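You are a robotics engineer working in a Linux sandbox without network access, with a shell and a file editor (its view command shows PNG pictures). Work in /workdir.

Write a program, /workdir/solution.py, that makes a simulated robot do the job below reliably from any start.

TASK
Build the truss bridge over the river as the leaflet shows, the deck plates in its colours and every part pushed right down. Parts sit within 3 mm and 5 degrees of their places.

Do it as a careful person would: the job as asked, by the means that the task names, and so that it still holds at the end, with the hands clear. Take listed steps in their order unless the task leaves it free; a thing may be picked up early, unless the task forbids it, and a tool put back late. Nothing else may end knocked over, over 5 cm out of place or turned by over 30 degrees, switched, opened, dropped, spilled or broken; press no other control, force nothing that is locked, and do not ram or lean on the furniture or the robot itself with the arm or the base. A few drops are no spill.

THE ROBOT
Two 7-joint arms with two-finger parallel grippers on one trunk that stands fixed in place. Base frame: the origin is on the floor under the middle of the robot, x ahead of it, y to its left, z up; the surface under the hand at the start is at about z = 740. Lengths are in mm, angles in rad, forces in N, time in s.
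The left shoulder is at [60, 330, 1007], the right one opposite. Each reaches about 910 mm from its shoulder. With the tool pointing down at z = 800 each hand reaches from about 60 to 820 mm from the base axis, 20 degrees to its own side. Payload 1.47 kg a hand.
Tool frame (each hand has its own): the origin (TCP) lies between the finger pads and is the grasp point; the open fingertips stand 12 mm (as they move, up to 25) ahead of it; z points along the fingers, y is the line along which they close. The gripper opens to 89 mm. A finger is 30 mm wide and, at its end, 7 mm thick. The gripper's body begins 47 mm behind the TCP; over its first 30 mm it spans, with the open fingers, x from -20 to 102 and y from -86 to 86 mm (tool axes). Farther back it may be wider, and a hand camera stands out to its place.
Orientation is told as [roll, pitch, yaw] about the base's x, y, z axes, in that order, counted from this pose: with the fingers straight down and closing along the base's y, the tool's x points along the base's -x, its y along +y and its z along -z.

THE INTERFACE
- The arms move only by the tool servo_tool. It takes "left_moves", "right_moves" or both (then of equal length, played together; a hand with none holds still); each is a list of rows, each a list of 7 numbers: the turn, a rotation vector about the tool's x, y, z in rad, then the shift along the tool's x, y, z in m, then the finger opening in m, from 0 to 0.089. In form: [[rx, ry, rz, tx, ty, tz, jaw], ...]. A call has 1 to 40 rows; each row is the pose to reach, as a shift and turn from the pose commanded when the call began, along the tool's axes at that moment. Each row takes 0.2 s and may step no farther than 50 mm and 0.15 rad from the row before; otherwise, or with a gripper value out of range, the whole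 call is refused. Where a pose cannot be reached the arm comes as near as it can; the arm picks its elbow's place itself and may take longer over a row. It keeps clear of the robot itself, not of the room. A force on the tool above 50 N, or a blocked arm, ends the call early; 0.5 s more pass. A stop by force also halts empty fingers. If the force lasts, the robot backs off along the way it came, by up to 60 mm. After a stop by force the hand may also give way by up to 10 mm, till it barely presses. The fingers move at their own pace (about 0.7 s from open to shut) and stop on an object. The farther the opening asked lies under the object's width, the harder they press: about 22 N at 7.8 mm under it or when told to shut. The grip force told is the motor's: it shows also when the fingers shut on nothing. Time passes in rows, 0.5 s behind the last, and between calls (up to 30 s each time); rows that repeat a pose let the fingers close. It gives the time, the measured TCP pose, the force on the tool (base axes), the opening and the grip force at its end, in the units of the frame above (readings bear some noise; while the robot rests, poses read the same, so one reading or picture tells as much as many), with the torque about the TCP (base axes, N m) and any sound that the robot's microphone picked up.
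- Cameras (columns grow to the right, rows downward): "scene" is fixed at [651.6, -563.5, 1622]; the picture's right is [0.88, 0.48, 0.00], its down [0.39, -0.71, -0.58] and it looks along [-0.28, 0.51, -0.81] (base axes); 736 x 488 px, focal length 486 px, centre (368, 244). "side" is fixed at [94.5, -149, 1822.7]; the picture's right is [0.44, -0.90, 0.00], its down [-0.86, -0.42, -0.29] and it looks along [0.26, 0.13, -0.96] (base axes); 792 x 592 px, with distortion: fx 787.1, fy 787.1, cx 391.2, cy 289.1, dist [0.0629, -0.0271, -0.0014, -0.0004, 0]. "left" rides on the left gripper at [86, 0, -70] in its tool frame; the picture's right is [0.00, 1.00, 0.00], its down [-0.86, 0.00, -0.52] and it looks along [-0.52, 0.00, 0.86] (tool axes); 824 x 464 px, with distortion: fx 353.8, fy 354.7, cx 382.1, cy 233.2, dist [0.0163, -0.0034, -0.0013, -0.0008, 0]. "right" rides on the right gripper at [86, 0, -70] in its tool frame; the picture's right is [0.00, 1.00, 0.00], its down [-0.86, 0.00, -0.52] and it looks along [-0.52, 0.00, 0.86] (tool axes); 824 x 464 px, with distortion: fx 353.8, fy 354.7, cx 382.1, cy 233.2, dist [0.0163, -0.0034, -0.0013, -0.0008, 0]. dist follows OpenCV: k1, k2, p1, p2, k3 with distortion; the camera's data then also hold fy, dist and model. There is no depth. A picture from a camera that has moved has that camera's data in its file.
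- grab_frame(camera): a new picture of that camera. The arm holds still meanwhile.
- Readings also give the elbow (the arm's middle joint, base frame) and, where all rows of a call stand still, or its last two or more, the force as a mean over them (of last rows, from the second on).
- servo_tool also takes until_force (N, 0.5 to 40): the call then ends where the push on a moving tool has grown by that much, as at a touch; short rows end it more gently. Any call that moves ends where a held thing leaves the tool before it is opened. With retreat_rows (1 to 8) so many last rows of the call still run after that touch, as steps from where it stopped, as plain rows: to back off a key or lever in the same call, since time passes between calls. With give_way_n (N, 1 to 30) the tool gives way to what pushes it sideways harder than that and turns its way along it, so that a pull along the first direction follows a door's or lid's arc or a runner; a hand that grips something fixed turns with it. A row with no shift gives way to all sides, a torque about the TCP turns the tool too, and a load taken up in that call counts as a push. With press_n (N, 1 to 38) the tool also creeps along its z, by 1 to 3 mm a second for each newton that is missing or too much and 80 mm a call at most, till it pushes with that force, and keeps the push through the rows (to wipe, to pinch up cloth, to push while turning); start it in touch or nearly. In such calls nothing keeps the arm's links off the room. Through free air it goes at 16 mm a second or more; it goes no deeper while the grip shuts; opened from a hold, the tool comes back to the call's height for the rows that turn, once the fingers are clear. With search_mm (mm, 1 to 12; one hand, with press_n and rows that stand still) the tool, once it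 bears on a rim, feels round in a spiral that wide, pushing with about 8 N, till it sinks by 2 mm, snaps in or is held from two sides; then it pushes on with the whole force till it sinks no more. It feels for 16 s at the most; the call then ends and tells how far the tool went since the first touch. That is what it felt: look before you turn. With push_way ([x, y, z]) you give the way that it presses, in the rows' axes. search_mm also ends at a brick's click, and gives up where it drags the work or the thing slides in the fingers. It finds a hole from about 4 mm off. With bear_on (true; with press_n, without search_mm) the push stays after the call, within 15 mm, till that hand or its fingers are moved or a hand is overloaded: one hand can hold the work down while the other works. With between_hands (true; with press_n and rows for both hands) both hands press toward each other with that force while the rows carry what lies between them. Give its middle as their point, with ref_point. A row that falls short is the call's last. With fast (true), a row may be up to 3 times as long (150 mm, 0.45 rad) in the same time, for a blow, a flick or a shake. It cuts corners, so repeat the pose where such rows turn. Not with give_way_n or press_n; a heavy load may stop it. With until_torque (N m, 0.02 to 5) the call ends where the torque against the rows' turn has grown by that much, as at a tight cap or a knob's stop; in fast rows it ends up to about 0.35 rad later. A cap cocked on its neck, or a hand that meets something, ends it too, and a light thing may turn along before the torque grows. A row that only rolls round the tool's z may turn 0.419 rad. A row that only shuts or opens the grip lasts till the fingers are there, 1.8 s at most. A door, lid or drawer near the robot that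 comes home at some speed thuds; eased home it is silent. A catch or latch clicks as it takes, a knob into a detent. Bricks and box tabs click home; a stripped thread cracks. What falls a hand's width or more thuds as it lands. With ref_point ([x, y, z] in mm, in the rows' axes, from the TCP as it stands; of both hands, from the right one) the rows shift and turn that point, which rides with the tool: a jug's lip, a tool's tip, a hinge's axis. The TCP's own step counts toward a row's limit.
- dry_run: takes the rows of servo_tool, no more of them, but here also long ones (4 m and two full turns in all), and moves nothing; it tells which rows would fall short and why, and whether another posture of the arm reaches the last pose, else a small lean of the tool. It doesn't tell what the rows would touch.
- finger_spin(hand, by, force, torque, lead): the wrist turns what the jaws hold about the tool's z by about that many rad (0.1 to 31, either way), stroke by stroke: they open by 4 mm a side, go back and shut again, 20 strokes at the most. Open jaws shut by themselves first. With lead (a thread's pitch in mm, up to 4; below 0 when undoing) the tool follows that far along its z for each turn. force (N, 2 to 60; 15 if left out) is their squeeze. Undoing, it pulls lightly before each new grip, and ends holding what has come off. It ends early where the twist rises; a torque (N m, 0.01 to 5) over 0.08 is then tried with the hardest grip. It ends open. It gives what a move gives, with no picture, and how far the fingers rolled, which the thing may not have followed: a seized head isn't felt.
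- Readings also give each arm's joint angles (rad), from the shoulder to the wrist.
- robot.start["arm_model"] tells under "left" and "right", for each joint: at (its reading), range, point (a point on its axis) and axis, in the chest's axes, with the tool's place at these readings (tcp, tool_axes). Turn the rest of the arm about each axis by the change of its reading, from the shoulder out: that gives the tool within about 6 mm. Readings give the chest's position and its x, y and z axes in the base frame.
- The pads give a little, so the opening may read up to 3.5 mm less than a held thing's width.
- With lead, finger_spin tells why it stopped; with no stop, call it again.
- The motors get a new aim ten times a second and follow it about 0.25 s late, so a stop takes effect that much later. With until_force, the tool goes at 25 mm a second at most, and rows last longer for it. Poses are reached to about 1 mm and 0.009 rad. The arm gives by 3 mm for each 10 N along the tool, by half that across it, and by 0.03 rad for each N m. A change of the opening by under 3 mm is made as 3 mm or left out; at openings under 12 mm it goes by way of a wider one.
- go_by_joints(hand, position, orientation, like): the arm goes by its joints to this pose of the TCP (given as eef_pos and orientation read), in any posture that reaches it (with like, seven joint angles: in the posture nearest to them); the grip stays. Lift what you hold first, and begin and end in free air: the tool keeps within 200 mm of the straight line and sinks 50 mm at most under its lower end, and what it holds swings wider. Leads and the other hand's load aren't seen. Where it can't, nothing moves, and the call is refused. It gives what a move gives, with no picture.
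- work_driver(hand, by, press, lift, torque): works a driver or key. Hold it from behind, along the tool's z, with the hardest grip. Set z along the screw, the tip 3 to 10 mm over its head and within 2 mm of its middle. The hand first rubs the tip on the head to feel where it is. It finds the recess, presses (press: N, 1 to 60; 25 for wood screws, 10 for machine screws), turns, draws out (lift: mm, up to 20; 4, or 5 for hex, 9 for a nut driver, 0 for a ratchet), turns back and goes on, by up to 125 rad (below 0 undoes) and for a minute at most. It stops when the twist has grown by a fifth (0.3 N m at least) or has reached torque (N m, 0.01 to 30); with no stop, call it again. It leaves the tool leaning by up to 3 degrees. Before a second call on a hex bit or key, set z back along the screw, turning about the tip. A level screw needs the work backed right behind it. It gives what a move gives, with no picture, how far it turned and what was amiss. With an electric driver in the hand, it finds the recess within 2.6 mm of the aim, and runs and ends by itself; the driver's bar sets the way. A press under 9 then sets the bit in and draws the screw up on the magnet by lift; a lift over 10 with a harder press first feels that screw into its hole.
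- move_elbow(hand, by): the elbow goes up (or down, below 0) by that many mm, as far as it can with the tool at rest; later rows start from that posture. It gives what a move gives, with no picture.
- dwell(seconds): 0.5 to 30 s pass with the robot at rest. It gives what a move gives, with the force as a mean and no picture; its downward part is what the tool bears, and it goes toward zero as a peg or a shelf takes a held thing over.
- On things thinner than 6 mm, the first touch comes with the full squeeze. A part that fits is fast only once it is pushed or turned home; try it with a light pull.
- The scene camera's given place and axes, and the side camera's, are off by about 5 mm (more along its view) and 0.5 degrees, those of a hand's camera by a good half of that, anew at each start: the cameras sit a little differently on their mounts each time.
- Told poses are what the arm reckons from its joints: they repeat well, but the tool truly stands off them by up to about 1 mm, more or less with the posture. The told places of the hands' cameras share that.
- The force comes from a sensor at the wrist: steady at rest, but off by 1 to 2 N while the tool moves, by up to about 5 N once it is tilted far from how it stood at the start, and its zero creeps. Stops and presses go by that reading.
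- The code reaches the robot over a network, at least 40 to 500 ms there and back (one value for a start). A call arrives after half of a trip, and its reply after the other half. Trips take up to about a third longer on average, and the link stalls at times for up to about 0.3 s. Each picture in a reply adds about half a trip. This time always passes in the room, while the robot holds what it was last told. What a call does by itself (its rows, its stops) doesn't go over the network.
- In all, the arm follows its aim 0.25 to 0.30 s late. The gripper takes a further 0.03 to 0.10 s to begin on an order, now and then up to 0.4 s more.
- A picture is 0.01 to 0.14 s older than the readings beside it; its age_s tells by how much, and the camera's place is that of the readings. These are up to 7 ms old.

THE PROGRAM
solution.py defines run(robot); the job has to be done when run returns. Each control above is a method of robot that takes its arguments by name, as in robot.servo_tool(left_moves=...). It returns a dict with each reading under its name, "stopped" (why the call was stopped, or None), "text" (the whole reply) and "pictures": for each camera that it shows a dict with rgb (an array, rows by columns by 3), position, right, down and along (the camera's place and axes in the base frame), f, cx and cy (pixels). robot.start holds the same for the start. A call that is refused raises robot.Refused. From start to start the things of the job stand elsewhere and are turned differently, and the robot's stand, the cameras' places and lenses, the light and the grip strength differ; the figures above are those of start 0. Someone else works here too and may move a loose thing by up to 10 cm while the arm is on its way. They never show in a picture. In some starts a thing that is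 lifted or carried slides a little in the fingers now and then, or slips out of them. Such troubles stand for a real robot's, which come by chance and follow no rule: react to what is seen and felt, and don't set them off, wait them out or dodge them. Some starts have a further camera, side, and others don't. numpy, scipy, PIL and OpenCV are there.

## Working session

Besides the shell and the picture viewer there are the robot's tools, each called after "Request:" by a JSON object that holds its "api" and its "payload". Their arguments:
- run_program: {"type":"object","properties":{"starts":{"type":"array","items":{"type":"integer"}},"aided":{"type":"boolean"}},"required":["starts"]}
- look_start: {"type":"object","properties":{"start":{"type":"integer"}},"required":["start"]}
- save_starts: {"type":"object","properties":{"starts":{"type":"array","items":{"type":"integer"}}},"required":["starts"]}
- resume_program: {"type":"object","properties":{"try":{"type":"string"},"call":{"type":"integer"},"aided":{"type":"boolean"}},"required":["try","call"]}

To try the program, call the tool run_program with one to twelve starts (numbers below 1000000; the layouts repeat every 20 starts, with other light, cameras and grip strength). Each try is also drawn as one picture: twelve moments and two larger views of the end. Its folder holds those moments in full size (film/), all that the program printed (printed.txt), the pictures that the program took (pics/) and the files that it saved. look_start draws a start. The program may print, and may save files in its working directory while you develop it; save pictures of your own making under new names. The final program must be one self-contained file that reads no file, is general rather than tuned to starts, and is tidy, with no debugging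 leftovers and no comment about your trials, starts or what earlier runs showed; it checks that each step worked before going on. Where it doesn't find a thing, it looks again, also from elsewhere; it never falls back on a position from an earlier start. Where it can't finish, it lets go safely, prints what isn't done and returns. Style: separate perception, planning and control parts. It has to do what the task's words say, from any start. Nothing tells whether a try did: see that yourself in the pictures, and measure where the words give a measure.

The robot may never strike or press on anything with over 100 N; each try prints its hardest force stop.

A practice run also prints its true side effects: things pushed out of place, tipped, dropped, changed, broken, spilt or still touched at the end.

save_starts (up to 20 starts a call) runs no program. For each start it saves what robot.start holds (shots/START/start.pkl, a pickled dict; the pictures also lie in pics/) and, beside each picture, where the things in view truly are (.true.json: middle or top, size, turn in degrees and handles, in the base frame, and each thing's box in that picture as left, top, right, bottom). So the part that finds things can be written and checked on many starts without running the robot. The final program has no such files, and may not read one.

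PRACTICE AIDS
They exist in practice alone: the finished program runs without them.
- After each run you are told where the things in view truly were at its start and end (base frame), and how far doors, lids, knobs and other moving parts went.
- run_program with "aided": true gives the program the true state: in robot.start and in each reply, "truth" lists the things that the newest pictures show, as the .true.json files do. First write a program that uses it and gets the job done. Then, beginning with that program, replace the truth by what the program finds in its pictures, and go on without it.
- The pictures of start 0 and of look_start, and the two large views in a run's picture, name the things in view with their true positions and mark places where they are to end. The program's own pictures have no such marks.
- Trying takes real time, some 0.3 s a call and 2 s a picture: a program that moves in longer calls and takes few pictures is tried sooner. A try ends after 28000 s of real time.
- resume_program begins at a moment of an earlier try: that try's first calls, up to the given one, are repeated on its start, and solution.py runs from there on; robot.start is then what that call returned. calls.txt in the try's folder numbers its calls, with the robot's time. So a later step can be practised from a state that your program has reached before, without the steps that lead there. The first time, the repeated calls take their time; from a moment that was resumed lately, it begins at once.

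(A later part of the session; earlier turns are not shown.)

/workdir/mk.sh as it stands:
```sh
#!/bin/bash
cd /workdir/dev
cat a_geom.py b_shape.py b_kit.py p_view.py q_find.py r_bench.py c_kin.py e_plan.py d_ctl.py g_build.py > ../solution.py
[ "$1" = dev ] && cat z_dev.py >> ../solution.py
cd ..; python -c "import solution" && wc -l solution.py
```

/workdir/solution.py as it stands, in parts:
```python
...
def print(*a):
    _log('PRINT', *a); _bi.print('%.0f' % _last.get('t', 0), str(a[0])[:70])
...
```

```bash
cd /workdir && ./mk.sh && wc -l solution.py && head -60 solution.py && tail -60 solution.py
```

```text
2144 solution.py
2144 solution.py
"""Builds the truss bridge of the leaflet from the loose parts on the table.

Perception fits models of the parts to the edges and tints in the hand cameras' pictures.
Planning picks the next part, a grasp and a route, with a stop on the board where a part
has to be turned over or freed first. Control makes each move by touch and checks it on
new pictures; after a setback the table is looked over again and the work goes on.
"""
import functools
import itertools
from collections import Counter

import cv2
import numpy as np
from scipy.spatial.transform import Rotation

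HANDS = ("left", "right")
EX, EY, EZ = np.eye(3)
FINGERS_DOWN = np.diag([-1.0, 1.0, -1.0])


# ----------------------------------------------------------------------------
# Geometry. A pose is a 4 x 4 matrix; lengths are in mm.
# ----------------------------------------------------------------------------

def rot(vector):
    return cv2.Rodrigues(np.asarray(vector, float))[0]


def rotvec(matrix):
    return Rotation.from_matrix(matrix).as_rotvec()


def pose(position=(0, 0, 0), axes=None):
    result = np.eye(4)
    result[:3, 3] = position
    if axes is not None:
        result[:3, :3] = axes
    return result


def poses(positions, axes):
    result = np.tile(np.eye(4), (len(axes), 1, 1))
    result[:, :3, 3], result[:, :3, :3] = positions, axes
    return result


def inverse(frame):
    return pose(-frame[:3, :3].T @ frame[:3, 3], frame[:3, :3].T)


def apply(frame, points):
    return np.asarray(points, float) @ frame[:3, :3].T + frame[:3, 3]


def shifted(frame, shift):
    return pose(frame[:3, 3] + shift, frame[:3, :3])


def nudged(frame, twist):
    """The frame after a shift (twist[:3]) and a turn (twist[3:]) in its own axes."""

    def empty_hand(self):
        """After a setback: puts back what the working hand still holds, and backs it off."""
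        arm = self.arm
        if self.held:
            arm.grip(0)
        if self.holding():
            arm.move(shifted(arm.aim, 15 * EZ), stride=8)
            self.set_down(self.move.origin, self.move.jaw)
        elif self.held:
            self.bench.parts.remove(self.held[0])
            self.held, self.doubt = None, arm.pose[:3, 3]
        if gripper(arm.opening).moved(arm.pose).clearance(self.bench.obstacles()) < 12:
            arm.move(backed(arm.aim, 50), stride=15)

    def open_places(self):
        """The places of the first step that is not finished."""
        return next(filter(None, ([place for place in step if place.part is None]
                                  for step in self.steps)), [])

    def build(self):
        troubled, setbacks = self.missing(), 0
        for _ in range(self.MOST_MOVES):
            try:
                if troubled:
                    self.empty_hand()
                    self.search()
                    troubled = False
                if not self.open_places():
                    return
                self.advance(self.open_places())
            except Setback as setback:
                print(setback)
                troubled, setbacks = True, setbacks + 1
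                if setbacks == self.MOST_SETBACKS or self.halts > self.MOST_SWEEPS:
                    return

    def withdraw(self):
        """Sets down where it is whatever is still held, and takes the hand clear."""
        if self.holding():
            self.arm.move(shifted(self.arm.aim, (self.bench.table - self.arm.aim[2, 3]) * EZ),
                          stride=5, until_force=6)
            self.let_go(self.move.jaw)
        self.held = None
        self.park()


def run(robot):
    builder = Builder(robot)
    try:
        builder.prepare()
        builder.build()
        builder.withdraw()
    except Setback as setback:
        print(setback)
    undone = [place.name for step in builder.steps for place in step if place.part is None]
    if undone or not builder.steps:
        print("Not done:", ", ".join(undone) or "the whole bridge")
    else:
        print("The bridge is built.")
```

```bash
cd /workdir && cat mk.sh && grep -n -i -E "open\(|imwrite|pickle|truth|trace|debug|start [0-9]|run 0|trial|layout" solution.py | head -40; python -m pyflakes solution.py 2>/dev/null | head; python -c "import solution; print('ok')"
```

```text
#!/bin/bash
cd /workdir/dev
cat a_geom.py b_shape.py b_kit.py p_view.py q_find.py r_bench.py c_kin.py e_plan.py d_ctl.py g_build.py > ../solution.py
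[ "$1" = dev ] && cat z_dev.py >> ../solution.py
cd ..; python -c "import solution" && wc -l solution.py
901:        def trial(start, spread, bonus, sunk):
912:        trials = [trial(laid, flat, 0.04 if self.slot_at(shape, laid) is None else 0.08, 2.5)]
914:        if trials[0][0] < 0.7 or np.abs(slope).max() > 0.01:
915:            trials.append(trial(part.frame, free, 0, 9))
920:                trials.append(trial(leaning, free, 0, 9))
921:        return max(trials, key=lambda item: item[0])
951:        tried, found, trials_left = [], [], 10 if spot is None else 32
953:            if not trials_left:
962:            trials_left -= not rivals
987:        before, trials = part.frame, []
990:            trials.append(self.locate(views, part, reach))
991:        worth, frame = max(trials, key=lambda item: item[0])
1001:        blockers, trials = self.standing(part), []
1007:            trials.append((worth - 0.01 * np.linalg.norm(strays, axis=2).max(), worth, frame))
1008:        _, worth, frame = max(trials, key=lambda item: item[0])
ok
```

Request:
{"api": "run_program", "payload": {"starts": [501,502,504,505,506,507,509,510,511,514,516,519], "aided": false}}

```text
start 501: the program ran to its end; ended at 658 s after 359 calls; force stops 0; side effects: none; picture: runs/026_start501/film.png
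truly, at the start (base frame, mm): bridge pier middle [374.0, 345.0, 780.0], turned -176.0 degrees; bridge pier middle [282.0, -210.0, 780.0], turned 149.0 degrees; pegged girder middle [269.0, 10.0, 760.0], turned -90.0 degrees; deck plate middle [429.0, -379.0, 753.0], turned 115.0 degrees; deck plate middle [305.0, 345.0, 756.0], turned -90.0 degrees; deck plate middle [443.0, 342.0, 756.0], turned -151.0 degrees; deck plate middle [560.0, -305.0, 753.0], turned -126.0 degrees; deck plate middle [337.0, -334.0, 756.0], turned 59.0 degrees; deck plate middle [586.0, 287.0, 745.0], turned 70.0 degrees; side truss middle [473.0, 10.0, 798.0], turned -90.0 degrees; side truss middle [523.0, 10.0, 798.0], turned -90.0 degrees; notched tie middle [346.0, 237.0, 759.0], turned 107.0 degrees; notched tie middle [320.0, 277.0, 759.0], turned -90.0 degrees; notched tie middle [370.0, -221.0, 759.0], turned 38.0 degrees; river base middle [370.0, 10.0, 758.0], turned -90.0 degrees; bridge project board middle [395.0, 10.0, 752.0], turned -90.0 degrees
truly, at the end (base frame, mm): bridge pier middle [369.0, 115.0, 785.0], turned 90.0 degrees; bridge pier middle [370.0, -95.0, 785.0], turned 90.0 degrees; pegged girder middle [369.0, 10.0, 814.0], turned -90.0 degrees; deck plate middle [369.0, -101.0, 820.0], turned 90.0 degrees; deck plate middle [370.0, 75.0, 820.0], turned -90.0 degrees; deck plate middle [370.0, 31.0, 820.0], turned 90.0 degrees; deck plate middle [369.0, -13.0, 820.0], turned -90.0 degrees; deck plate middle [369.0, -57.0, 820.0], turned 90.0 degrees; deck plate middle [370.0, 120.0, 820.0], turned 90.0 degrees; side truss middle [338.0, 10.0, 839.0], turned -90.0 degrees; side truss middle [400.0, 10.0, 839.0], turned -90.0 degrees; notched tie middle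 [369.0, 85.0, 882.0], turned 89.0 degrees; notched tie middle [370.0, 10.0, 882.0], turned -91.0 degrees; notched tie middle [369.0, -65.0, 882.0], turned 89.0 degrees; red plug middle [496.0, -519.0, 747.0], turned -1.0 degrees; green plug middle [466.0, -619.0, 747.0], turned -1.0 degrees
The bridge is built.

start 502: the program ran to its end; ended at 810 s after 225 calls; force stops 0; side effects: bridge girder is still touched; picture: runs/026_start502/film.png
truly, at the start (base frame, mm): bridge pier middle [497.0, 259.0, 780.0], turned -84.0 degrees; bridge pier middle [264.0, -231.0, 780.0], turned -24.0 degrees; pegged girder middle [269.0, 60.0, 760.0], turned -90.0 degrees; deck plate middle [387.0, -146.0, 756.0], turned -49.0 degrees; deck plate middle [326.0, 424.0, 756.0], turned -100.0 degrees; deck plate middle [395.0, 395.0, 756.0], turned -90.0 degrees; deck plate middle [426.0, -310.0, 756.0], turned 89.0 degrees; deck plate middle [338.0, -333.0, 752.0], turned 84.0 degrees; deck plate middle [521.0, 421.0, 756.0], turned 40.0 degrees; side truss middle [473.0, 60.0, 798.0], turned -90.0 degrees; side truss middle [523.0, 60.0, 798.0], turned -90.0 degrees; notched tie middle [320.0, 278.0, 759.0], turned -90.0 degrees; notched tie middle [320.0, 327.0, 759.0], turned -90.0 degrees; notched tie middle [250.0, -336.0, 748.0], turned 72.0 degrees; river base middle [370.0, 60.0, 758.0], turned -90.0 degrees; bridge project board middle [395.0, 60.0, 752.0], turned -90.0 degrees
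truly, at the end (base frame, mm): bridge pier middle [371.0, 165.0, 785.0], turned -90.0 degrees; bridge pier middle [370.0, -45.0, 785.0], turned -90.0 degrees; pegged girder middle [213.0, 51.0, 55.0], turned -115.0 degrees; deck plate middle [387.0, -146.0, 756.0], turned -49.0 degrees; deck plate middle [326.0, 424.0, 756.0], turned -100.0 degrees; deck plate middle [395.0, 395.0, 756.0], turned -90.0 degrees; deck plate middle [426.0, -310.0, 756.0], turned 89.0 degrees; deck plate middle [338.0, -333.0, 752.0], turned 84.0 degrees; deck plate middle [521.0, 421.0, 756.0], turned 40.0 degrees; side truss middle [473.0, 60.0, 798.0], turned -90.0 degrees; side truss middle [523.0, 60.0, 798.0], turned -90.0 degrees; notched tie middle [320.0, 278.0, 759.0], turned -90.0 degrees; notched tie middle [320.0, 327.0, 759.0], turned -90.0 degrees; notched tie middle [250.0, -336.0, 748.0], turned 72.0 degrees; red plug middle [496.0, -469.0, 747.0], turned -1.0 degrees; green plug middle [466.0, -569.0, 747.0], turned -1.0 degrees
The part slipped out of the fingers.
No part can be brought to the girder at (0, 0) on the base.
No part can be brought to the girder at (0, 0) on the base.
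No part can be brought to the girder at (0, 0) on the base.
No part can be brought to the girder at (0, 0) on the base.
Not done: the girder at (0, 0) on the base, the blue plate at (-22, 0) on the base, the blue plate at (22, 0) on the base, the yellow plate at (-66, 0) on the base, the yellow plate at (66, 0) on the base, the red plate at (-110, 0) on the base, the red plate at (110, 0) on the base, the truss at (0, -31) on the base, the truss at (0, 31) on the base, the tie at (-75, 0) on the base, the tie at (75, 0) on the base, the tie at (0, 0) on the base

start 504: the program ran to its end; ended at 657 s after 353 calls; force stops 0; side effects: none; picture: runs/026_start504/film.png
truly, at the start (base frame, mm): bridge pier middle [318.0, 288.0, 780.0], turned 81.0 degrees; bridge pier middle [539.0, -244.0, 781.0], turned -95.0 degrees; pegged girder middle [269.0, 10.0, 760.0], turned -90.0 degrees; deck plate middle [339.0, -237.0, 756.0], turned -65.0 degrees; deck plate middle [305.0, 345.0, 756.0], turned -90.0 degrees; deck plate middle [412.0, 386.0, 756.0], turned -75.0 degrees; deck plate middle [383.0, -431.0, 745.0], turned 37.0 degrees; deck plate middle [283.0, -349.0, 756.0], turned -4.0 degrees; deck plate middle [532.0, 387.0, 756.0], turned -132.0 degrees; side truss middle [473.0, 10.0, 798.0], turned -90.0 degrees; side truss middle [523.0, 10.0, 798.0], turned -90.0 degrees; notched tie middle [320.0, 228.0, 759.0], turned -90.0 degrees; notched tie middle [323.0, 191.0, 759.0], turned 91.0 degrees; notched tie middle [244.0, -293.0, 759.0], turned 83.0 degrees; river base middle [370.0, 10.0, 758.0], turned -90.0 degrees; bridge project board middle [395.0, 10.0, 752.0], turned -90.0 degrees
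truly, at the end (base frame, mm): bridge pier middle [370.0, 115.0, 785.0], turned 90.0 degrees; bridge pier middle [370.0, -95.0, 785.0], turned -90.0 degrees; pegged girder middle [370.0, 10.0, 814.0], turned -90.0 degrees; deck plate middle [370.0, -100.0, 820.0], turned -90.0 degrees; deck plate middle [370.0, 76.0, 820.0], turned -91.0 degrees; deck plate middle [370.0, 32.0, 820.0], turned -91.0 degrees; deck plate middle [370.0, -12.0, 820.0], turned 90.0 degrees; deck plate middle [370.0, -56.0, 820.0], turned -91.0 degrees; deck plate middle [370.0, 120.0, 820.0], turned -91.0 degrees; side truss middle [339.0, 11.0, 839.0], turned -90.0 degrees; side truss middle [401.0, 10.0, 839.0], turned -90.0 degrees; notched tie middle [370.0, 86.0, 882.0], turned -91.0 degrees; notched tie middle [370.0, 11.0, 882.0], turned -91.0 degrees; notched tie middle [370.0, -64.0, 882.0], turned 89.0 degrees; red plug middle [496.0, -519.0, 747.0], turned -1.0 degrees; green plug middle [466.0, -619.0, 747.0], turned -1.0 degrees
The bridge is built.

start 505: the program ran to its end; ended at 684 s after 350 calls; force stops 0; side effects: none; picture: runs/026_start505/film.png
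truly, at the start (base frame, mm): bridge pier middle [546.0, 341.0, 780.0], turned -93.0 degrees; bridge pier middle [467.0, -354.0, 770.0], turned -146.0 degrees; pegged girder middle [234.0, 80.0, 758.0], turned -90.0 degrees; deck plate middle [400.0, -193.0, 756.0], turned -23.0 degrees; deck plate middle [305.0, 395.0, 756.0], turned -90.0 degrees; deck plate middle [383.0, 361.0, 756.0], turned -112.0 degrees; deck plate middle [507.0, -241.0, 756.0], turned -77.0 degrees; deck plate middle [370.0, -383.0, 745.0], turned -159.0 degrees; deck plate middle [466.0, 439.0, 756.0], turned -75.0 degrees; side truss middle [473.0, 60.0, 798.0], turned -90.0 degrees; side truss middle [523.0, 60.0, 798.0], turned -90.0 degrees; notched tie middle [306.0, 276.0, 759.0], turned 122.0 degrees; notched tie middle [454.0, 251.0, 759.0], turned 107.0 degrees; notched tie middle [272.0, -354.0, 748.0], turned -56.0 degrees; river base middle [370.0, 60.0, 758.0], turned -90.0 degrees; bridge project board middle [395.0, 60.0, 752.0], turned -90.0 degrees
truly, at the end (base frame, mm): bridge pier middle [370.0, 165.0, 785.0], turned -90.0 degrees; bridge pier middle [371.0, -45.0, 785.0], turned -90.0 degrees; pegged girder middle [370.0, 60.0, 814.0], turned -90.0 degrees; deck plate middle [371.0, -50.0, 820.0], turned -90.0 degrees; deck plate middle [370.0, 126.0, 820.0], turned -90.0 degrees; deck plate middle [370.0, 81.0, 820.0], turned -90.0 degrees; deck plate middle [370.0, 38.0, 820.0], turned -89.0 degrees; deck plate middle [371.0, -6.0, 820.0], turned -90.0 degrees; deck plate middle [369.0, 169.0, 820.0], turned -90.0 degrees; side truss middle [339.0, 60.0, 839.0], turned -90.0 degrees; side truss middle [401.0, 61.0, 839.0], turned -90.0 degrees; notched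 tie middle [371.0, -15.0, 882.0], turned 90.0 degrees; notched tie middle [371.0, 136.0, 882.0], turned 90.0 degrees; notched tie middle [370.0, 61.0, 882.0], turned 90.0 degrees; red plug middle [496.0, -469.0, 747.0], turned -1.0 degrees; green plug middle [466.0, -569.0, 747.0], turned -1.0 degrees
The bridge is built.

start 506: the program ran to its end; ended at 808 s after 423 calls; force stops 0; side effects: none; picture: runs/026_start506/film.png
truly, at the start (base frame, mm): bridge pier middle [409.0, 262.0, 767.0], turned -87.0 degrees; bridge pier middle [367.0, -266.0, 767.0], turned -40.0 degrees; pegged girder middle [269.0, -40.0, 760.0], turned -90.0 degrees; deck plate middle [421.0, -489.0, 745.0], turned -3.0 degrees; deck plate middle [305.0, 295.0, 756.0], turned -90.0 degrees; deck plate middle [400.0, 338.0, 756.0], turned -41.0 degrees; deck plate middle [541.0, -373.0, 756.0], turned 156.0 degrees; deck plate middle [250.0, -484.0, 745.0], turned 12.0 degrees; deck plate middle [518.0, 299.0, 756.0], turned 134.0 degrees; side truss middle [473.0, -40.0, 798.0], turned -90.0 degrees; side truss middle [523.0, -40.0, 798.0], turned -90.0 degrees; notched tie middle [378.0, 150.0, 759.0], turned 84.0 degrees; notched tie middle [299.0, 223.0, 759.0], turned -76.0 degrees; notched tie middle [486.0, -460.0, 754.0], turned -168.0 degrees; river base middle [370.0, -40.0, 758.0], turned -90.0 degrees; bridge leaflet middle [671.0, 0.0, 873.0], turned -90.0 degrees
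truly, at the end (base frame, mm): bridge pier middle [371.0, 65.0, 785.0], turned 90.0 degrees; bridge pier middle [370.0, -145.0, 785.0], turned -90.0 degrees; pegged girder middle [370.0, -40.0, 814.0], turned -90.0 degrees; deck plate middle [369.0, -150.0, 820.0], turned 89.0 degrees; deck plate middle [370.0, 26.0, 820.0], turned -91.0 degrees; deck plate middle [370.0, -18.0, 820.0], turned -91.0 degrees; deck plate middle [370.0, -62.0, 820.0], turned -90.0 degrees; deck plate middle [370.0, -106.0, 820.0], turned 89.0 degrees; deck plate middle [370.0, 70.0, 820.0], turned 89.0 degrees; side truss middle [339.0, -40.0, 839.0], turned -90.0 degrees; side truss middle [401.0, -41.0, 839.0], turned -90.0 degrees; notched tie middle [371.0, -41.0, 882.0], turned -91.0 degrees; notched tie middle [370.0, 34.0, 882.0], turned -91.0 degrees; notched tie middle [370.0, -115.0, 882.0], turned -91.0 degrees; red plug middle [496.0, -569.0, 747.0], turned -1.0 degrees; folded blue t-shirt middle [580.0, 501.0, 771.0], turned -89.0 degrees
The fingers met something on their way to the pier.
The bridge is built.

start 507: the program ran to its end; ended at 714 s after 366 calls; force stops 0; side effects: none; picture: runs/026_start507/film.png
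truly, at the start (base frame, mm): bridge pier middle [502.0, 188.0, 780.0], turned -83.0 degrees; bridge pier middle [484.0, -151.0, 767.0], turned -59.0 degrees; pegged girder middle [269.0, 10.0, 760.0], turned -90.0 degrees; deck plate middle [484.0, -433.0, 745.0], turned -106.0 degrees; deck plate middle [275.0, 378.0, 756.0], turned -37.0 degrees; deck plate middle [395.0, 345.0, 756.0], turned -90.0 degrees; deck plate middle [561.0, -281.0, 753.0], turned -30.0 degrees; deck plate middle [325.0, -337.0, 756.0], turned 148.0 degrees; deck plate middle [650.0, 352.0, 745.0], turned -162.0 degrees; side truss middle [473.0, 10.0, 798.0], turned -90.0 degrees; side truss middle [523.0, 10.0, 798.0], turned -90.0 degrees; notched tie middle [341.0, 228.0, 759.0], turned -94.0 degrees; notched tie middle [388.0, 299.0, 759.0], turned 93.0 degrees; notched tie middle [348.0, -227.0, 759.0], turned -176.0 degrees; river base middle [370.0, 10.0, 758.0], turned -90.0 degrees; bridge project board middle [395.0, 10.0, 752.0], turned -90.0 degrees
truly, at the end (base frame, mm): bridge pier middle [369.0, 115.0, 785.0], turned -90.0 degrees; bridge pier middle [370.0, -95.0, 785.0], turned -90.0 degrees; pegged girder middle [369.0, 10.0, 814.0], turned -90.0 degrees; deck plate middle [370.0, -100.0, 820.0], turned -91.0 degrees; deck plate middle [369.0, 76.0, 820.0], turned -90.0 degrees; deck plate middle [370.0, 32.0, 820.0], turned -90.0 degrees; deck plate middle [370.0, -12.0, 820.0], turned 89.0 degrees; deck plate middle [370.0, -56.0, 820.0], turned -91.0 degrees; deck plate middle [369.0, 120.0, 820.0], turned 90.0 degrees; side truss middle [339.0, 10.0, 839.0], turned -90.0 degrees; side truss middle [401.0, 10.0, 839.0], turned -90.0 degrees; notched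 tie middle [369.0, 85.0, 882.0], turned -90.0 degrees; notched tie middle [369.0, 11.0, 882.0], turned 90.0 degrees; notched tie middle [370.0, -65.0, 882.0], turned -90.0 degrees; red plug middle [496.0, -519.0, 747.0], turned -1.0 degrees; green plug middle [466.0, -619.0, 747.0], turned -1.0 degrees
The fingers did not close on the tie.
The bridge is built.

start 509: the program ran to its end; ended at 631 s after 353 calls; force stops 0; side effects: none; picture: runs/026_start509/film.png
truly, at the start (base frame, mm): bridge pier middle [603.0, 386.0, 756.0], turned 150.0 degrees; bridge pier middle [485.0, -273.0, 780.0], turned 26.0 degrees; pegged girder middle [269.0, 60.0, 760.0], turned -90.0 degrees; deck plate middle [400.0, -237.0, 756.0], turned -10.0 degrees; deck plate middle [375.0, 319.0, 756.0], turned -180.0 degrees; deck plate middle [457.0, 347.0, 756.0], turned 81.0 degrees; deck plate middle [608.0, -286.0, 745.0], turned 164.0 degrees; deck plate middle [406.0, -364.0, 745.0], turned -73.0 degrees; deck plate middle [494.0, 420.0, 756.0], turned 18.0 degrees; side truss middle [473.0, 60.0, 798.0], turned -90.0 degrees; side truss middle [523.0, 60.0, 798.0], turned -90.0 degrees; notched tie middle [331.0, 266.0, 759.0], turned 77.0 degrees; notched tie middle [297.0, 340.0, 759.0], turned -71.0 degrees; notched tie middle [285.0, -196.0, 759.0], turned -47.0 degrees; river base middle [370.0, 60.0, 758.0], turned -90.0 degrees; bridge project board middle [395.0, 60.0, 752.0], turned -90.0 degrees
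truly, at the end (base frame, mm): bridge pier middle [371.0, 165.0, 785.0], turned 90.0 degrees; bridge pier middle [371.0, -45.0, 785.0], turned 90.0 degrees; pegged girder middle [370.0, 60.0, 814.0], turned -90.0 degrees; deck plate middle [370.0, -50.0, 820.0], turned 90.0 degrees; deck plate middle [371.0, 125.0, 820.0], turned 90.0 degrees; deck plate middle [370.0, 81.0, 820.0], turned 90.0 degrees; deck plate middle [370.0, 38.0, 820.0], turned -90.0 degrees; deck plate middle [370.0, -7.0, 820.0], turned -90.0 degrees; deck plate middle [370.0, 169.0, 820.0], turned -90.0 degrees; side truss middle [340.0, 60.0, 839.0], turned -90.0 degrees; side truss middle [402.0, 61.0, 839.0], turned -90.0 degrees; notched tie middle [370.0, 135.0, 882.0], turned 91.0 degrees; notched tie middle [371.0, 60.0, 882.0], turned -89.0 degrees; notched tie middle [370.0, -15.0, 882.0], turned -89.0 degrees; red plug middle [496.0, -469.0, 747.0], turned -1.0 degrees; green plug middle [466.0, -569.0, 747.0], turned -1.0 degrees
The bridge is built.

start 510: the program ran to its end; ended at 690 s after 364 calls; force stops 0; side effects: none; picture: runs/026_start510/film.png
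truly, at the start (base frame, mm): bridge pier middle [548.0, 204.0, 780.0], turned 168.0 degrees; bridge pier middle [522.0, -513.0, 769.0], turned 127.0 degrees; pegged girder middle [269.0, -90.0, 760.0], turned -90.0 degrees; deck plate middle [394.0, -551.0, 745.0], turned 180.0 degrees; deck plate middle [277.0, 289.0, 756.0], turned -56.0 degrees; deck plate middle [368.0, 248.0, 756.0], turned -171.0 degrees; deck plate middle [474.0, -418.0, 756.0], turned 102.0 degrees; deck plate middle [251.0, -496.0, 751.0], turned 32.0 degrees; deck plate middle [446.0, 240.0, 756.0], turned 50.0 degrees; side truss middle [473.0, -90.0, 798.0], turned -90.0 degrees; side truss middle [523.0, -90.0, 798.0], turned -90.0 degrees; notched tie middle [360.0, 99.0, 759.0], turned 85.0 degrees; notched tie middle [347.0, 173.0, 759.0], turned -66.0 degrees; notched tie middle [246.0, -339.0, 759.0], turned -21.0 degrees; river base middle [370.0, -90.0, 758.0], turned -90.0 degrees; red plug middle [496.0, -619.0, 747.0], turned -1.0 degrees
truly, at the end (base frame, mm): bridge pier middle [370.0, 14.0, 785.0], turned 90.0 degrees; bridge pier middle [371.0, -196.0, 785.0], turned 90.0 degrees; pegged girder middle [370.0, -91.0, 814.0], turned -90.0 degrees; deck plate middle [371.0, -201.0, 820.0], turned -90.0 degrees; deck plate middle [370.0, -26.0, 820.0], turned -90.0 degrees; deck plate middle [370.0, -69.0, 820.0], turned 90.0 degrees; deck plate middle [371.0, -113.0, 820.0], turned 91.0 degrees; deck plate middle [370.0, -157.0, 820.0], turned 90.0 degrees; deck plate middle [370.0, 19.0, 820.0], turned 90.0 degrees; side truss middle [339.0, -91.0, 839.0], turned -90.0 degrees; side truss middle [402.0, -91.0, 839.0], turned -90.0 degrees; notched tie middle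 [370.0, -91.0, 882.0], turned -90.0 degrees; notched tie middle [370.0, -16.0, 882.0], turned -90.0 degrees; notched tie middle [370.0, -165.0, 882.0], turned 90.0 degrees; red plug middle [496.0, -619.0, 747.0], turned -1.0 degrees; folded blue t-shirt middle [580.0, 450.0, 771.0], turned -89.0 degrees
The bridge is built.

start 511: the program ran to its end; ended at 720 s after 366 calls; force stops 0; side effects: none; picture: runs/026_start511/film.png
truly, at the start (base frame, mm): bridge pier middle [498.0, 320.0, 780.0], turned 175.0 degrees; bridge pier middle [432.0, -183.0, 780.0], turned -35.0 degrees; pegged girder middle [419.0, 60.0, 760.0], turned -90.0 degrees; deck plate middle [517.0, -257.0, 756.0], turned 35.0 degrees; deck plate middle [435.0, 377.0, 756.0], turned -2.0 degrees; deck plate middle [571.0, 370.0, 756.0], turned 89.0 degrees; deck plate middle [672.0, -309.0, 756.0], turned -10.0 degrees; deck plate middle [408.0, -322.0, 756.0], turned 168.0 degrees; deck plate middle [806.0, 300.0, 745.0], turned 0.0 degrees; side truss middle [623.0, 60.0, 798.0], turned -90.0 degrees; side truss middle [673.0, 60.0, 798.0], turned -90.0 degrees; notched tie middle [568.0, 435.0, 759.0], turned 127.0 degrees; notched tie middle [655.0, 411.0, 759.0], turned 34.0 degrees; notched tie middle [561.0, -374.0, 748.0], turned -112.0 degrees; river base middle [520.0, 60.0, 758.0], turned -90.0 degrees; bridge project board middle [545.0, 60.0, 752.0], turned -90.0 degrees
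truly, at the end (base frame, mm): bridge pier middle [521.0, 165.0, 785.0], turned 90.0 degrees; bridge pier middle [521.0, -46.0, 785.0], turned -90.0 degrees; pegged girder middle [521.0, 59.0, 814.0], turned -90.0 degrees; deck plate middle [520.0, -51.0, 820.0], turned 90.0 degrees; deck plate middle [520.0, 125.0, 820.0], turned -90.0 degrees; deck plate middle [520.0, 82.0, 820.0], turned 90.0 degrees; deck plate middle [520.0, 38.0, 820.0], turned 90.0 degrees; deck plate middle [520.0, -7.0, 820.0], turned -90.0 degrees; deck plate middle [521.0, 169.0, 820.0], turned -90.0 degrees; side truss middle [490.0, 60.0, 839.0], turned -90.0 degrees; side truss middle [552.0, 60.0, 839.0], turned -90.0 degrees; notched tie middle [521.0, 135.0, 882.0], turned 90.0 degrees; notched tie middle [521.0, 61.0, 882.0], turned -90.0 degrees; notched tie middle [520.0, -15.0, 882.0], turned -90.0 degrees; red plug middle [646.0, -468.0, 747.0], turned -1.0 degrees; green plug middle [616.0, -569.0, 747.0], turned -1.0 degrees
The bridge is built.

start 514: the program ran to its end; ended at 785 s after 384 calls; force stops 0; side effects: none; picture: runs/026_start514/film.png
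truly, at the start (base frame, mm): bridge pier middle [470.0, 195.0, 782.0], turned -90.0 degrees; bridge pier middle [391.0, -307.0, 780.0], turned 25.0 degrees; pegged girder middle [253.0, 9.0, 760.0], turned 85.0 degrees; deck plate middle [389.0, -466.0, 745.0], turned -142.0 degrees; deck plate middle [305.0, 295.0, 756.0], turned -90.0 degrees; deck plate middle [390.0, 311.0, 756.0], turned 6.0 degrees; deck plate middle [543.0, -355.0, 756.0], turned 54.0 degrees; deck plate middle [295.0, -336.0, 756.0], turned 38.0 degrees; deck plate middle [455.0, 300.0, 756.0], turned 171.0 degrees; side truss middle [473.0, -40.0, 798.0], turned -90.0 degrees; side truss middle [523.0, -40.0, 798.0], turned -90.0 degrees; notched tie middle [576.0, 287.0, 746.0], turned -179.0 degrees; notched tie middle [307.0, 195.0, 759.0], turned -45.0 degrees; notched tie middle [286.0, -250.0, 759.0], turned 116.0 degrees; river base middle [370.0, -40.0, 758.0], turned -90.0 degrees; bridge project board middle [395.0, -40.0, 752.0], turned -90.0 degrees
truly, at the end (base frame, mm): bridge pier middle [370.0, 66.0, 785.0], turned -90.0 degrees; bridge pier middle [371.0, -144.0, 785.0], turned 90.0 degrees; pegged girder middle [370.0, -40.0, 814.0], turned 90.0 degrees; deck plate middle [371.0, -150.0, 820.0], turned -90.0 degrees; deck plate middle [370.0, 27.0, 820.0], turned -90.0 degrees; deck plate middle [371.0, -18.0, 820.0], turned -90.0 degrees; deck plate middle [370.0, -62.0, 820.0], turned 91.0 degrees; deck plate middle [370.0, -105.0, 820.0], turned 91.0 degrees; deck plate middle [370.0, 70.0, 820.0], turned 90.0 degrees; side truss middle [339.0, -39.0, 839.0], turned -90.0 degrees; side truss middle [402.0, -39.0, 839.0], turned -90.0 degrees; notched tie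 middle [370.0, -40.0, 882.0], turned -90.0 degrees; notched tie middle [370.0, 36.0, 882.0], turned -90.0 degrees; notched tie middle [371.0, -114.0, 882.0], turned 90.0 degrees; red plug middle [496.0, -569.0, 747.0], turned -1.0 degrees; folded blue t-shirt middle [580.0, 501.0, 771.0], turned -89.0 degrees
The bridge is built.

start 516: the program ran to its end; ended at 908 s after 419 calls; force stops 0; side effects: none; picture: runs/026_start516/film.png
truly, at the start (base frame, mm): bridge pier middle [620.0, 245.0, 782.0], turned -90.0 degrees; bridge pier middle [674.0, -191.0, 780.0], turned -165.0 degrees; pegged girder middle [398.0, -3.0, 760.0], turned -96.0 degrees; deck plate middle [547.0, -292.0, 756.0], turned -130.0 degrees; deck plate middle [439.0, 369.0, 756.0], turned 51.0 degrees; deck plate middle [545.0, 345.0, 756.0], turned -90.0 degrees; deck plate middle [632.0, -426.0, 745.0], turned 10.0 degrees; deck plate middle [384.0, -309.0, 754.0], turned -156.0 degrees; deck plate middle [786.0, 326.0, 745.0], turned -71.0 degrees; side truss middle [623.0, 10.0, 798.0], turned -90.0 degrees; side truss middle [673.0, 10.0, 798.0], turned -90.0 degrees; notched tie middle [470.0, 228.0, 759.0], turned -90.0 degrees; notched tie middle [635.0, 318.0, 759.0], turned -132.0 degrees; notched tie middle [367.0, -212.0, 746.0], turned 8.0 degrees; river base middle [520.0, 10.0, 758.0], turned -90.0 degrees; bridge project board middle [545.0, 10.0, 752.0], turned -90.0 degrees
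truly, at the end (base frame, mm): bridge pier middle [519.0, 115.0, 785.0], turned -90.0 degrees; bridge pier middle [520.0, -95.0, 785.0], turned -90.0 degrees; pegged girder middle [519.0, 11.0, 814.0], turned -90.0 degrees; deck plate middle [519.0, -99.0, 820.0], turned -91.0 degrees; deck plate middle [519.0, 78.0, 820.0], turned 90.0 degrees; deck plate middle [520.0, 34.0, 820.0], turned -90.0 degrees; deck plate middle [519.0, -11.0, 820.0], turned 90.0 degrees; deck plate middle [519.0, -55.0, 820.0], turned -90.0 degrees; deck plate middle [520.0, 122.0, 820.0], turned -90.0 degrees; side truss middle [489.0, 10.0, 839.0], turned -90.0 degrees; side truss middle [551.0, 10.0, 839.0], turned -90.0 degrees; notched tie middle [519.0, 85.0, 882.0], turned -90.0 degrees; notched tie middle [520.0, 10.0, 882.0], turned -89.0 degrees; notched tie middle [519.0, -66.0, 882.0], turned -90.0 degrees; red plug middle [646.0, -518.0, 747.0], turned -1.0 degrees; green plug middle [616.0, -619.0, 747.0], turned -1.0 degrees
The part slipped out of the fingers.
The fingers met something on their way to the tie.
The bridge is built.

start 519: the program ran to its end; ended at 651 s after 381 calls; force stops 0; side effects: none; picture: runs/026_start519/film.png
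truly, at the start (base frame, mm): bridge pier middle [702.0, 403.0, 756.0], turned 164.0 degrees; bridge pier middle [526.0, -308.0, 769.0], turned -119.0 degrees; pegged girder middle [369.0, 110.0, 760.0], turned -90.0 degrees; deck plate middle [522.0, -197.0, 756.0], turned 26.0 degrees; deck plate middle [405.0, 445.0, 756.0], turned -90.0 degrees; deck plate middle [481.0, 461.0, 756.0], turned 51.0 degrees; deck plate middle [606.0, -181.0, 756.0], turned 93.0 degrees; deck plate middle [349.0, -235.0, 756.0], turned -64.0 degrees; deck plate middle [566.0, 473.0, 756.0], turned -143.0 degrees; side truss middle [573.0, 110.0, 798.0], turned -90.0 degrees; side truss middle [623.0, 110.0, 798.0], turned -90.0 degrees; notched tie middle [405.0, 337.0, 759.0], turned 101.0 degrees; notched tie middle [490.0, 327.0, 759.0], turned 175.0 degrees; notched tie middle [471.0, -109.0, 759.0], turned 98.0 degrees; river base middle [470.0, 110.0, 758.0], turned -90.0 degrees; bridge project board middle [495.0, 110.0, 752.0], turned -90.0 degrees
truly, at the end (base frame, mm): bridge pier middle [470.0, 214.0, 785.0], turned 90.0 degrees; bridge pier middle [470.0, 4.0, 785.0], turned -90.0 degrees; pegged girder middle [470.0, 110.0, 814.0], turned -90.0 degrees; deck plate middle [471.0, 0.0, 820.0], turned 90.0 degrees; deck plate middle [469.0, 176.0, 820.0], turned -90.0 degrees; deck plate middle [469.0, 132.0, 820.0], turned 90.0 degrees; deck plate middle [470.0, 88.0, 820.0], turned 90.0 degrees; deck plate middle [470.0, 44.0, 820.0], turned -90.0 degrees; deck plate middle [469.0, 220.0, 820.0], turned -90.0 degrees; side truss middle [439.0, 110.0, 839.0], turned -90.0 degrees; side truss middle [501.0, 110.0, 839.0], turned -90.0 degrees; notched tie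 middle [470.0, 110.0, 882.0], turned 90.0 degrees; notched tie middle [470.0, 185.0, 882.0], turned 91.0 degrees; notched tie middle [470.0, 35.0, 882.0], turned 90.0 degrees; red plug middle [596.0, -419.0, 747.0], turned -1.0 degrees; green plug middle [566.0, -519.0, 747.0], turned -1.0 degrees
The bridge is built.
```

View /workdir/runs/026_start502/film.png

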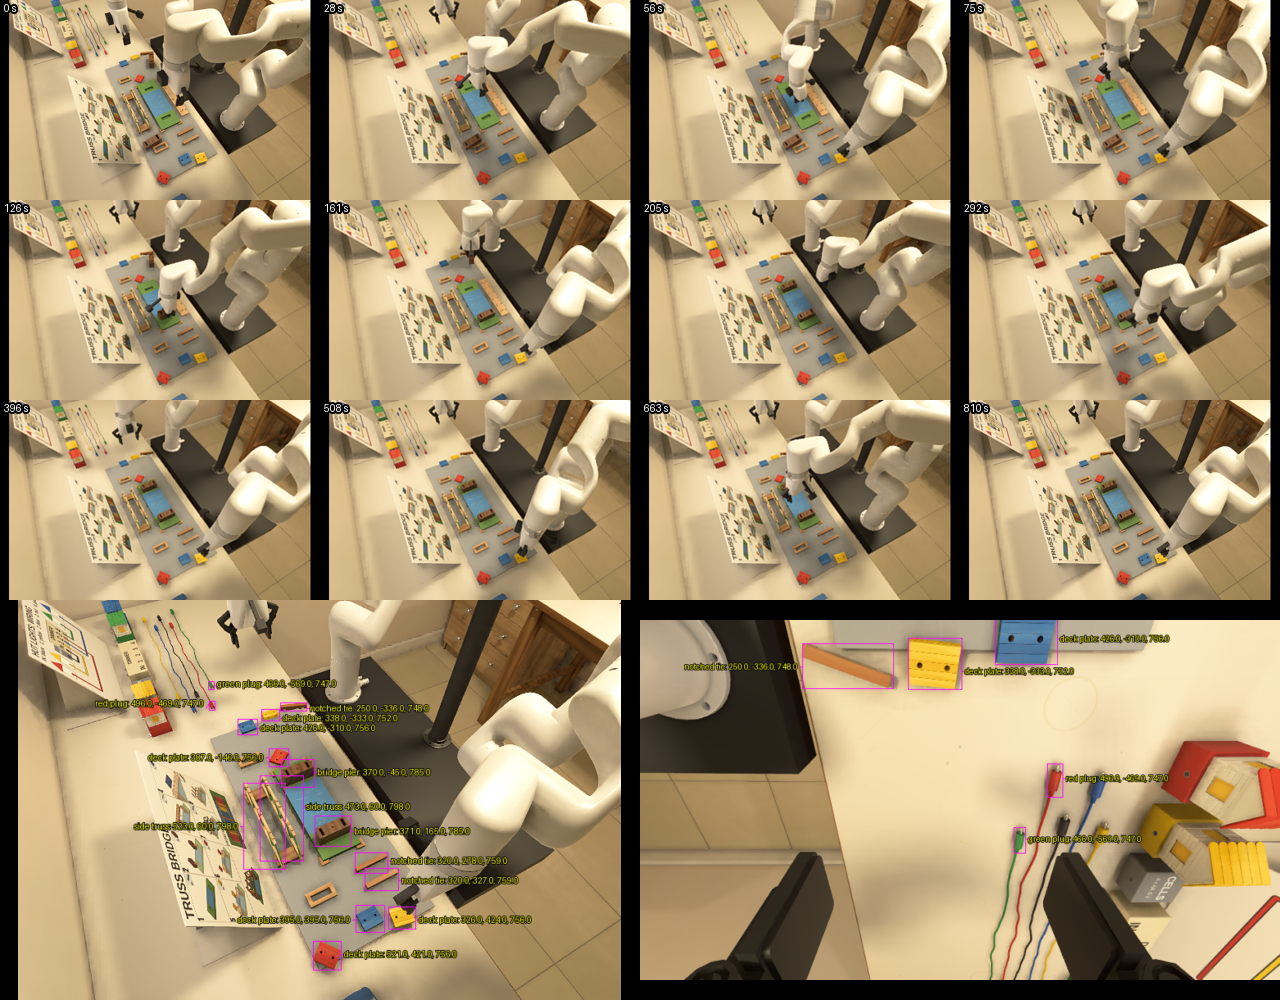

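```bash
cd /workdir && ls runs/026_start502 runs/026_start502/film && sed -n 1,110p runs/026_start502/calls.txt | cut -c1-260
```

```text
runs/026_start502:
calls.txt
film
film.png
pics
printed.txt
solution.py

runs/026_start502/film:
00_0s.png
01_28s.png
02_56s.png
03_75s.png
04_126s.png
05_161s.png
06_205s.png
07_292s.png
08_396s.png
09_508s.png
10_663s.png
11_810s.png
1 1.5 s go_by_joints
2 4.1 s go_by_joints
3 4.4 s grab_frame
4 4.9 s grab_frame
5 7.7 s go_by_joints
6 9.6 s go_by_joints
7 11.4 s servo_tool
8 14.7 s servo_tool
9 17.4 s servo_tool
10 18.7 s servo_tool
11 20.2 s servo_tool
12 20.5 s grab_frame
13 23.9 s servo_tool
14 24.3 s grab_frame
15 27.7 s servo_tool
16 28.0 s grab_frame
17 31.4 s servo_tool
18 31.7 s grab_frame
19 33.5 s servo_tool
20 42.0 s go_by_joints
21 42.3 s grab_frame
22 44.2 s go_by_joints
23 44.5 s grab_frame
24 46.4 s go_by_joints
25 49.5 s go_by_joints
26 52.2 s servo_tool
27 55.5 s servo_tool
28 58.2 s servo_tool
29 59.5 s servo_tool
30 60.9 s servo_tool
31 61.3 s grab_frame
32 64.7 s servo_tool
33 65.1 s grab_frame
34 68.6 s servo_tool
35 68.9 s grab_frame
36 72.4 s servo_tool
37 72.7 s grab_frame
38 74.5 s servo_tool
39 82.3 s go_by_joints
40 82.6 s grab_frame
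41 84.5 s go_by_joints
42 84.8 s grab_frame
43 86.6 s go_by_joints
44 112.9 s servo_tool
45 113.2 s grab_frame
46 114.8 s servo_tool
47 117.7 s servo_tool
48 119.5 s servo_tool
49 119.8 s grab_frame
50 122.8 s servo_tool
51 126.1 s servo_tool
52 126.5 s grab_frame
53 129.3 s servo_tool
54 131.5 s servo_tool
55 132.9 s servo_tool
56 134.0 s servo_tool
57 135.5 s servo_tool
58 135.8 s grab_frame
59 139.7 s servo_tool
60 141.8 s servo_tool
61 142.1 s grab_frame
62 143.8 s servo_tool
63 144.1 s grab_frame
64 148.1 s servo_tool
65 150.8 s servo_tool
66 151.2 s grab_frame
67 152.9 s servo_tool
68 156.0 s servo_tool
69 157.8 s servo_tool
70 158.1 s grab_frame
71 161.1 s servo_tool
72 162.4 s move_elbow
73 166.1 s servo_tool
74 166.5 s grab_frame
75 169.3 s servo_tool
76 172.1 s servo_tool
77 173.1 s servo_tool
78 174.6 s servo_tool
79 174.9 s grab_frame
80 178.4 s servo_tool
81 180.5 s servo_tool
82 180.9 s grab_frame
83 182.5 s servo_tool
84 182.8 s grab_frame
85 187.5 s servo_tool
86 191.6 s servo_tool
87 191.9 s grab_frame
88 194.6 s servo_tool
89 197.4 s servo_tool
90 199.1 s servo_tool
91 199.5 s grab_frame
92 202.9 s servo_tool
93 205.3 s servo_tool
94 206.8 s servo_tool
95 208.2 s move_elbow
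96 212.6 s servo_tool
97 212.9 s grab_frame
98 216.6 s servo_tool
99 216.9 s grab_frame
100 221.8 s servo_tool
101 222.1 s grab_frame
102 247.1 s move_elbow
103 252.4 s servo_tool
104 253.8 s servo_tool
105 254.2 s grab_frame
106 257.8 s servo_tool
107 258.1 s grab_frame
108 263.0 s servo_tool
109 263.3 s grab_frame
110 291.7 s servo_tool
```

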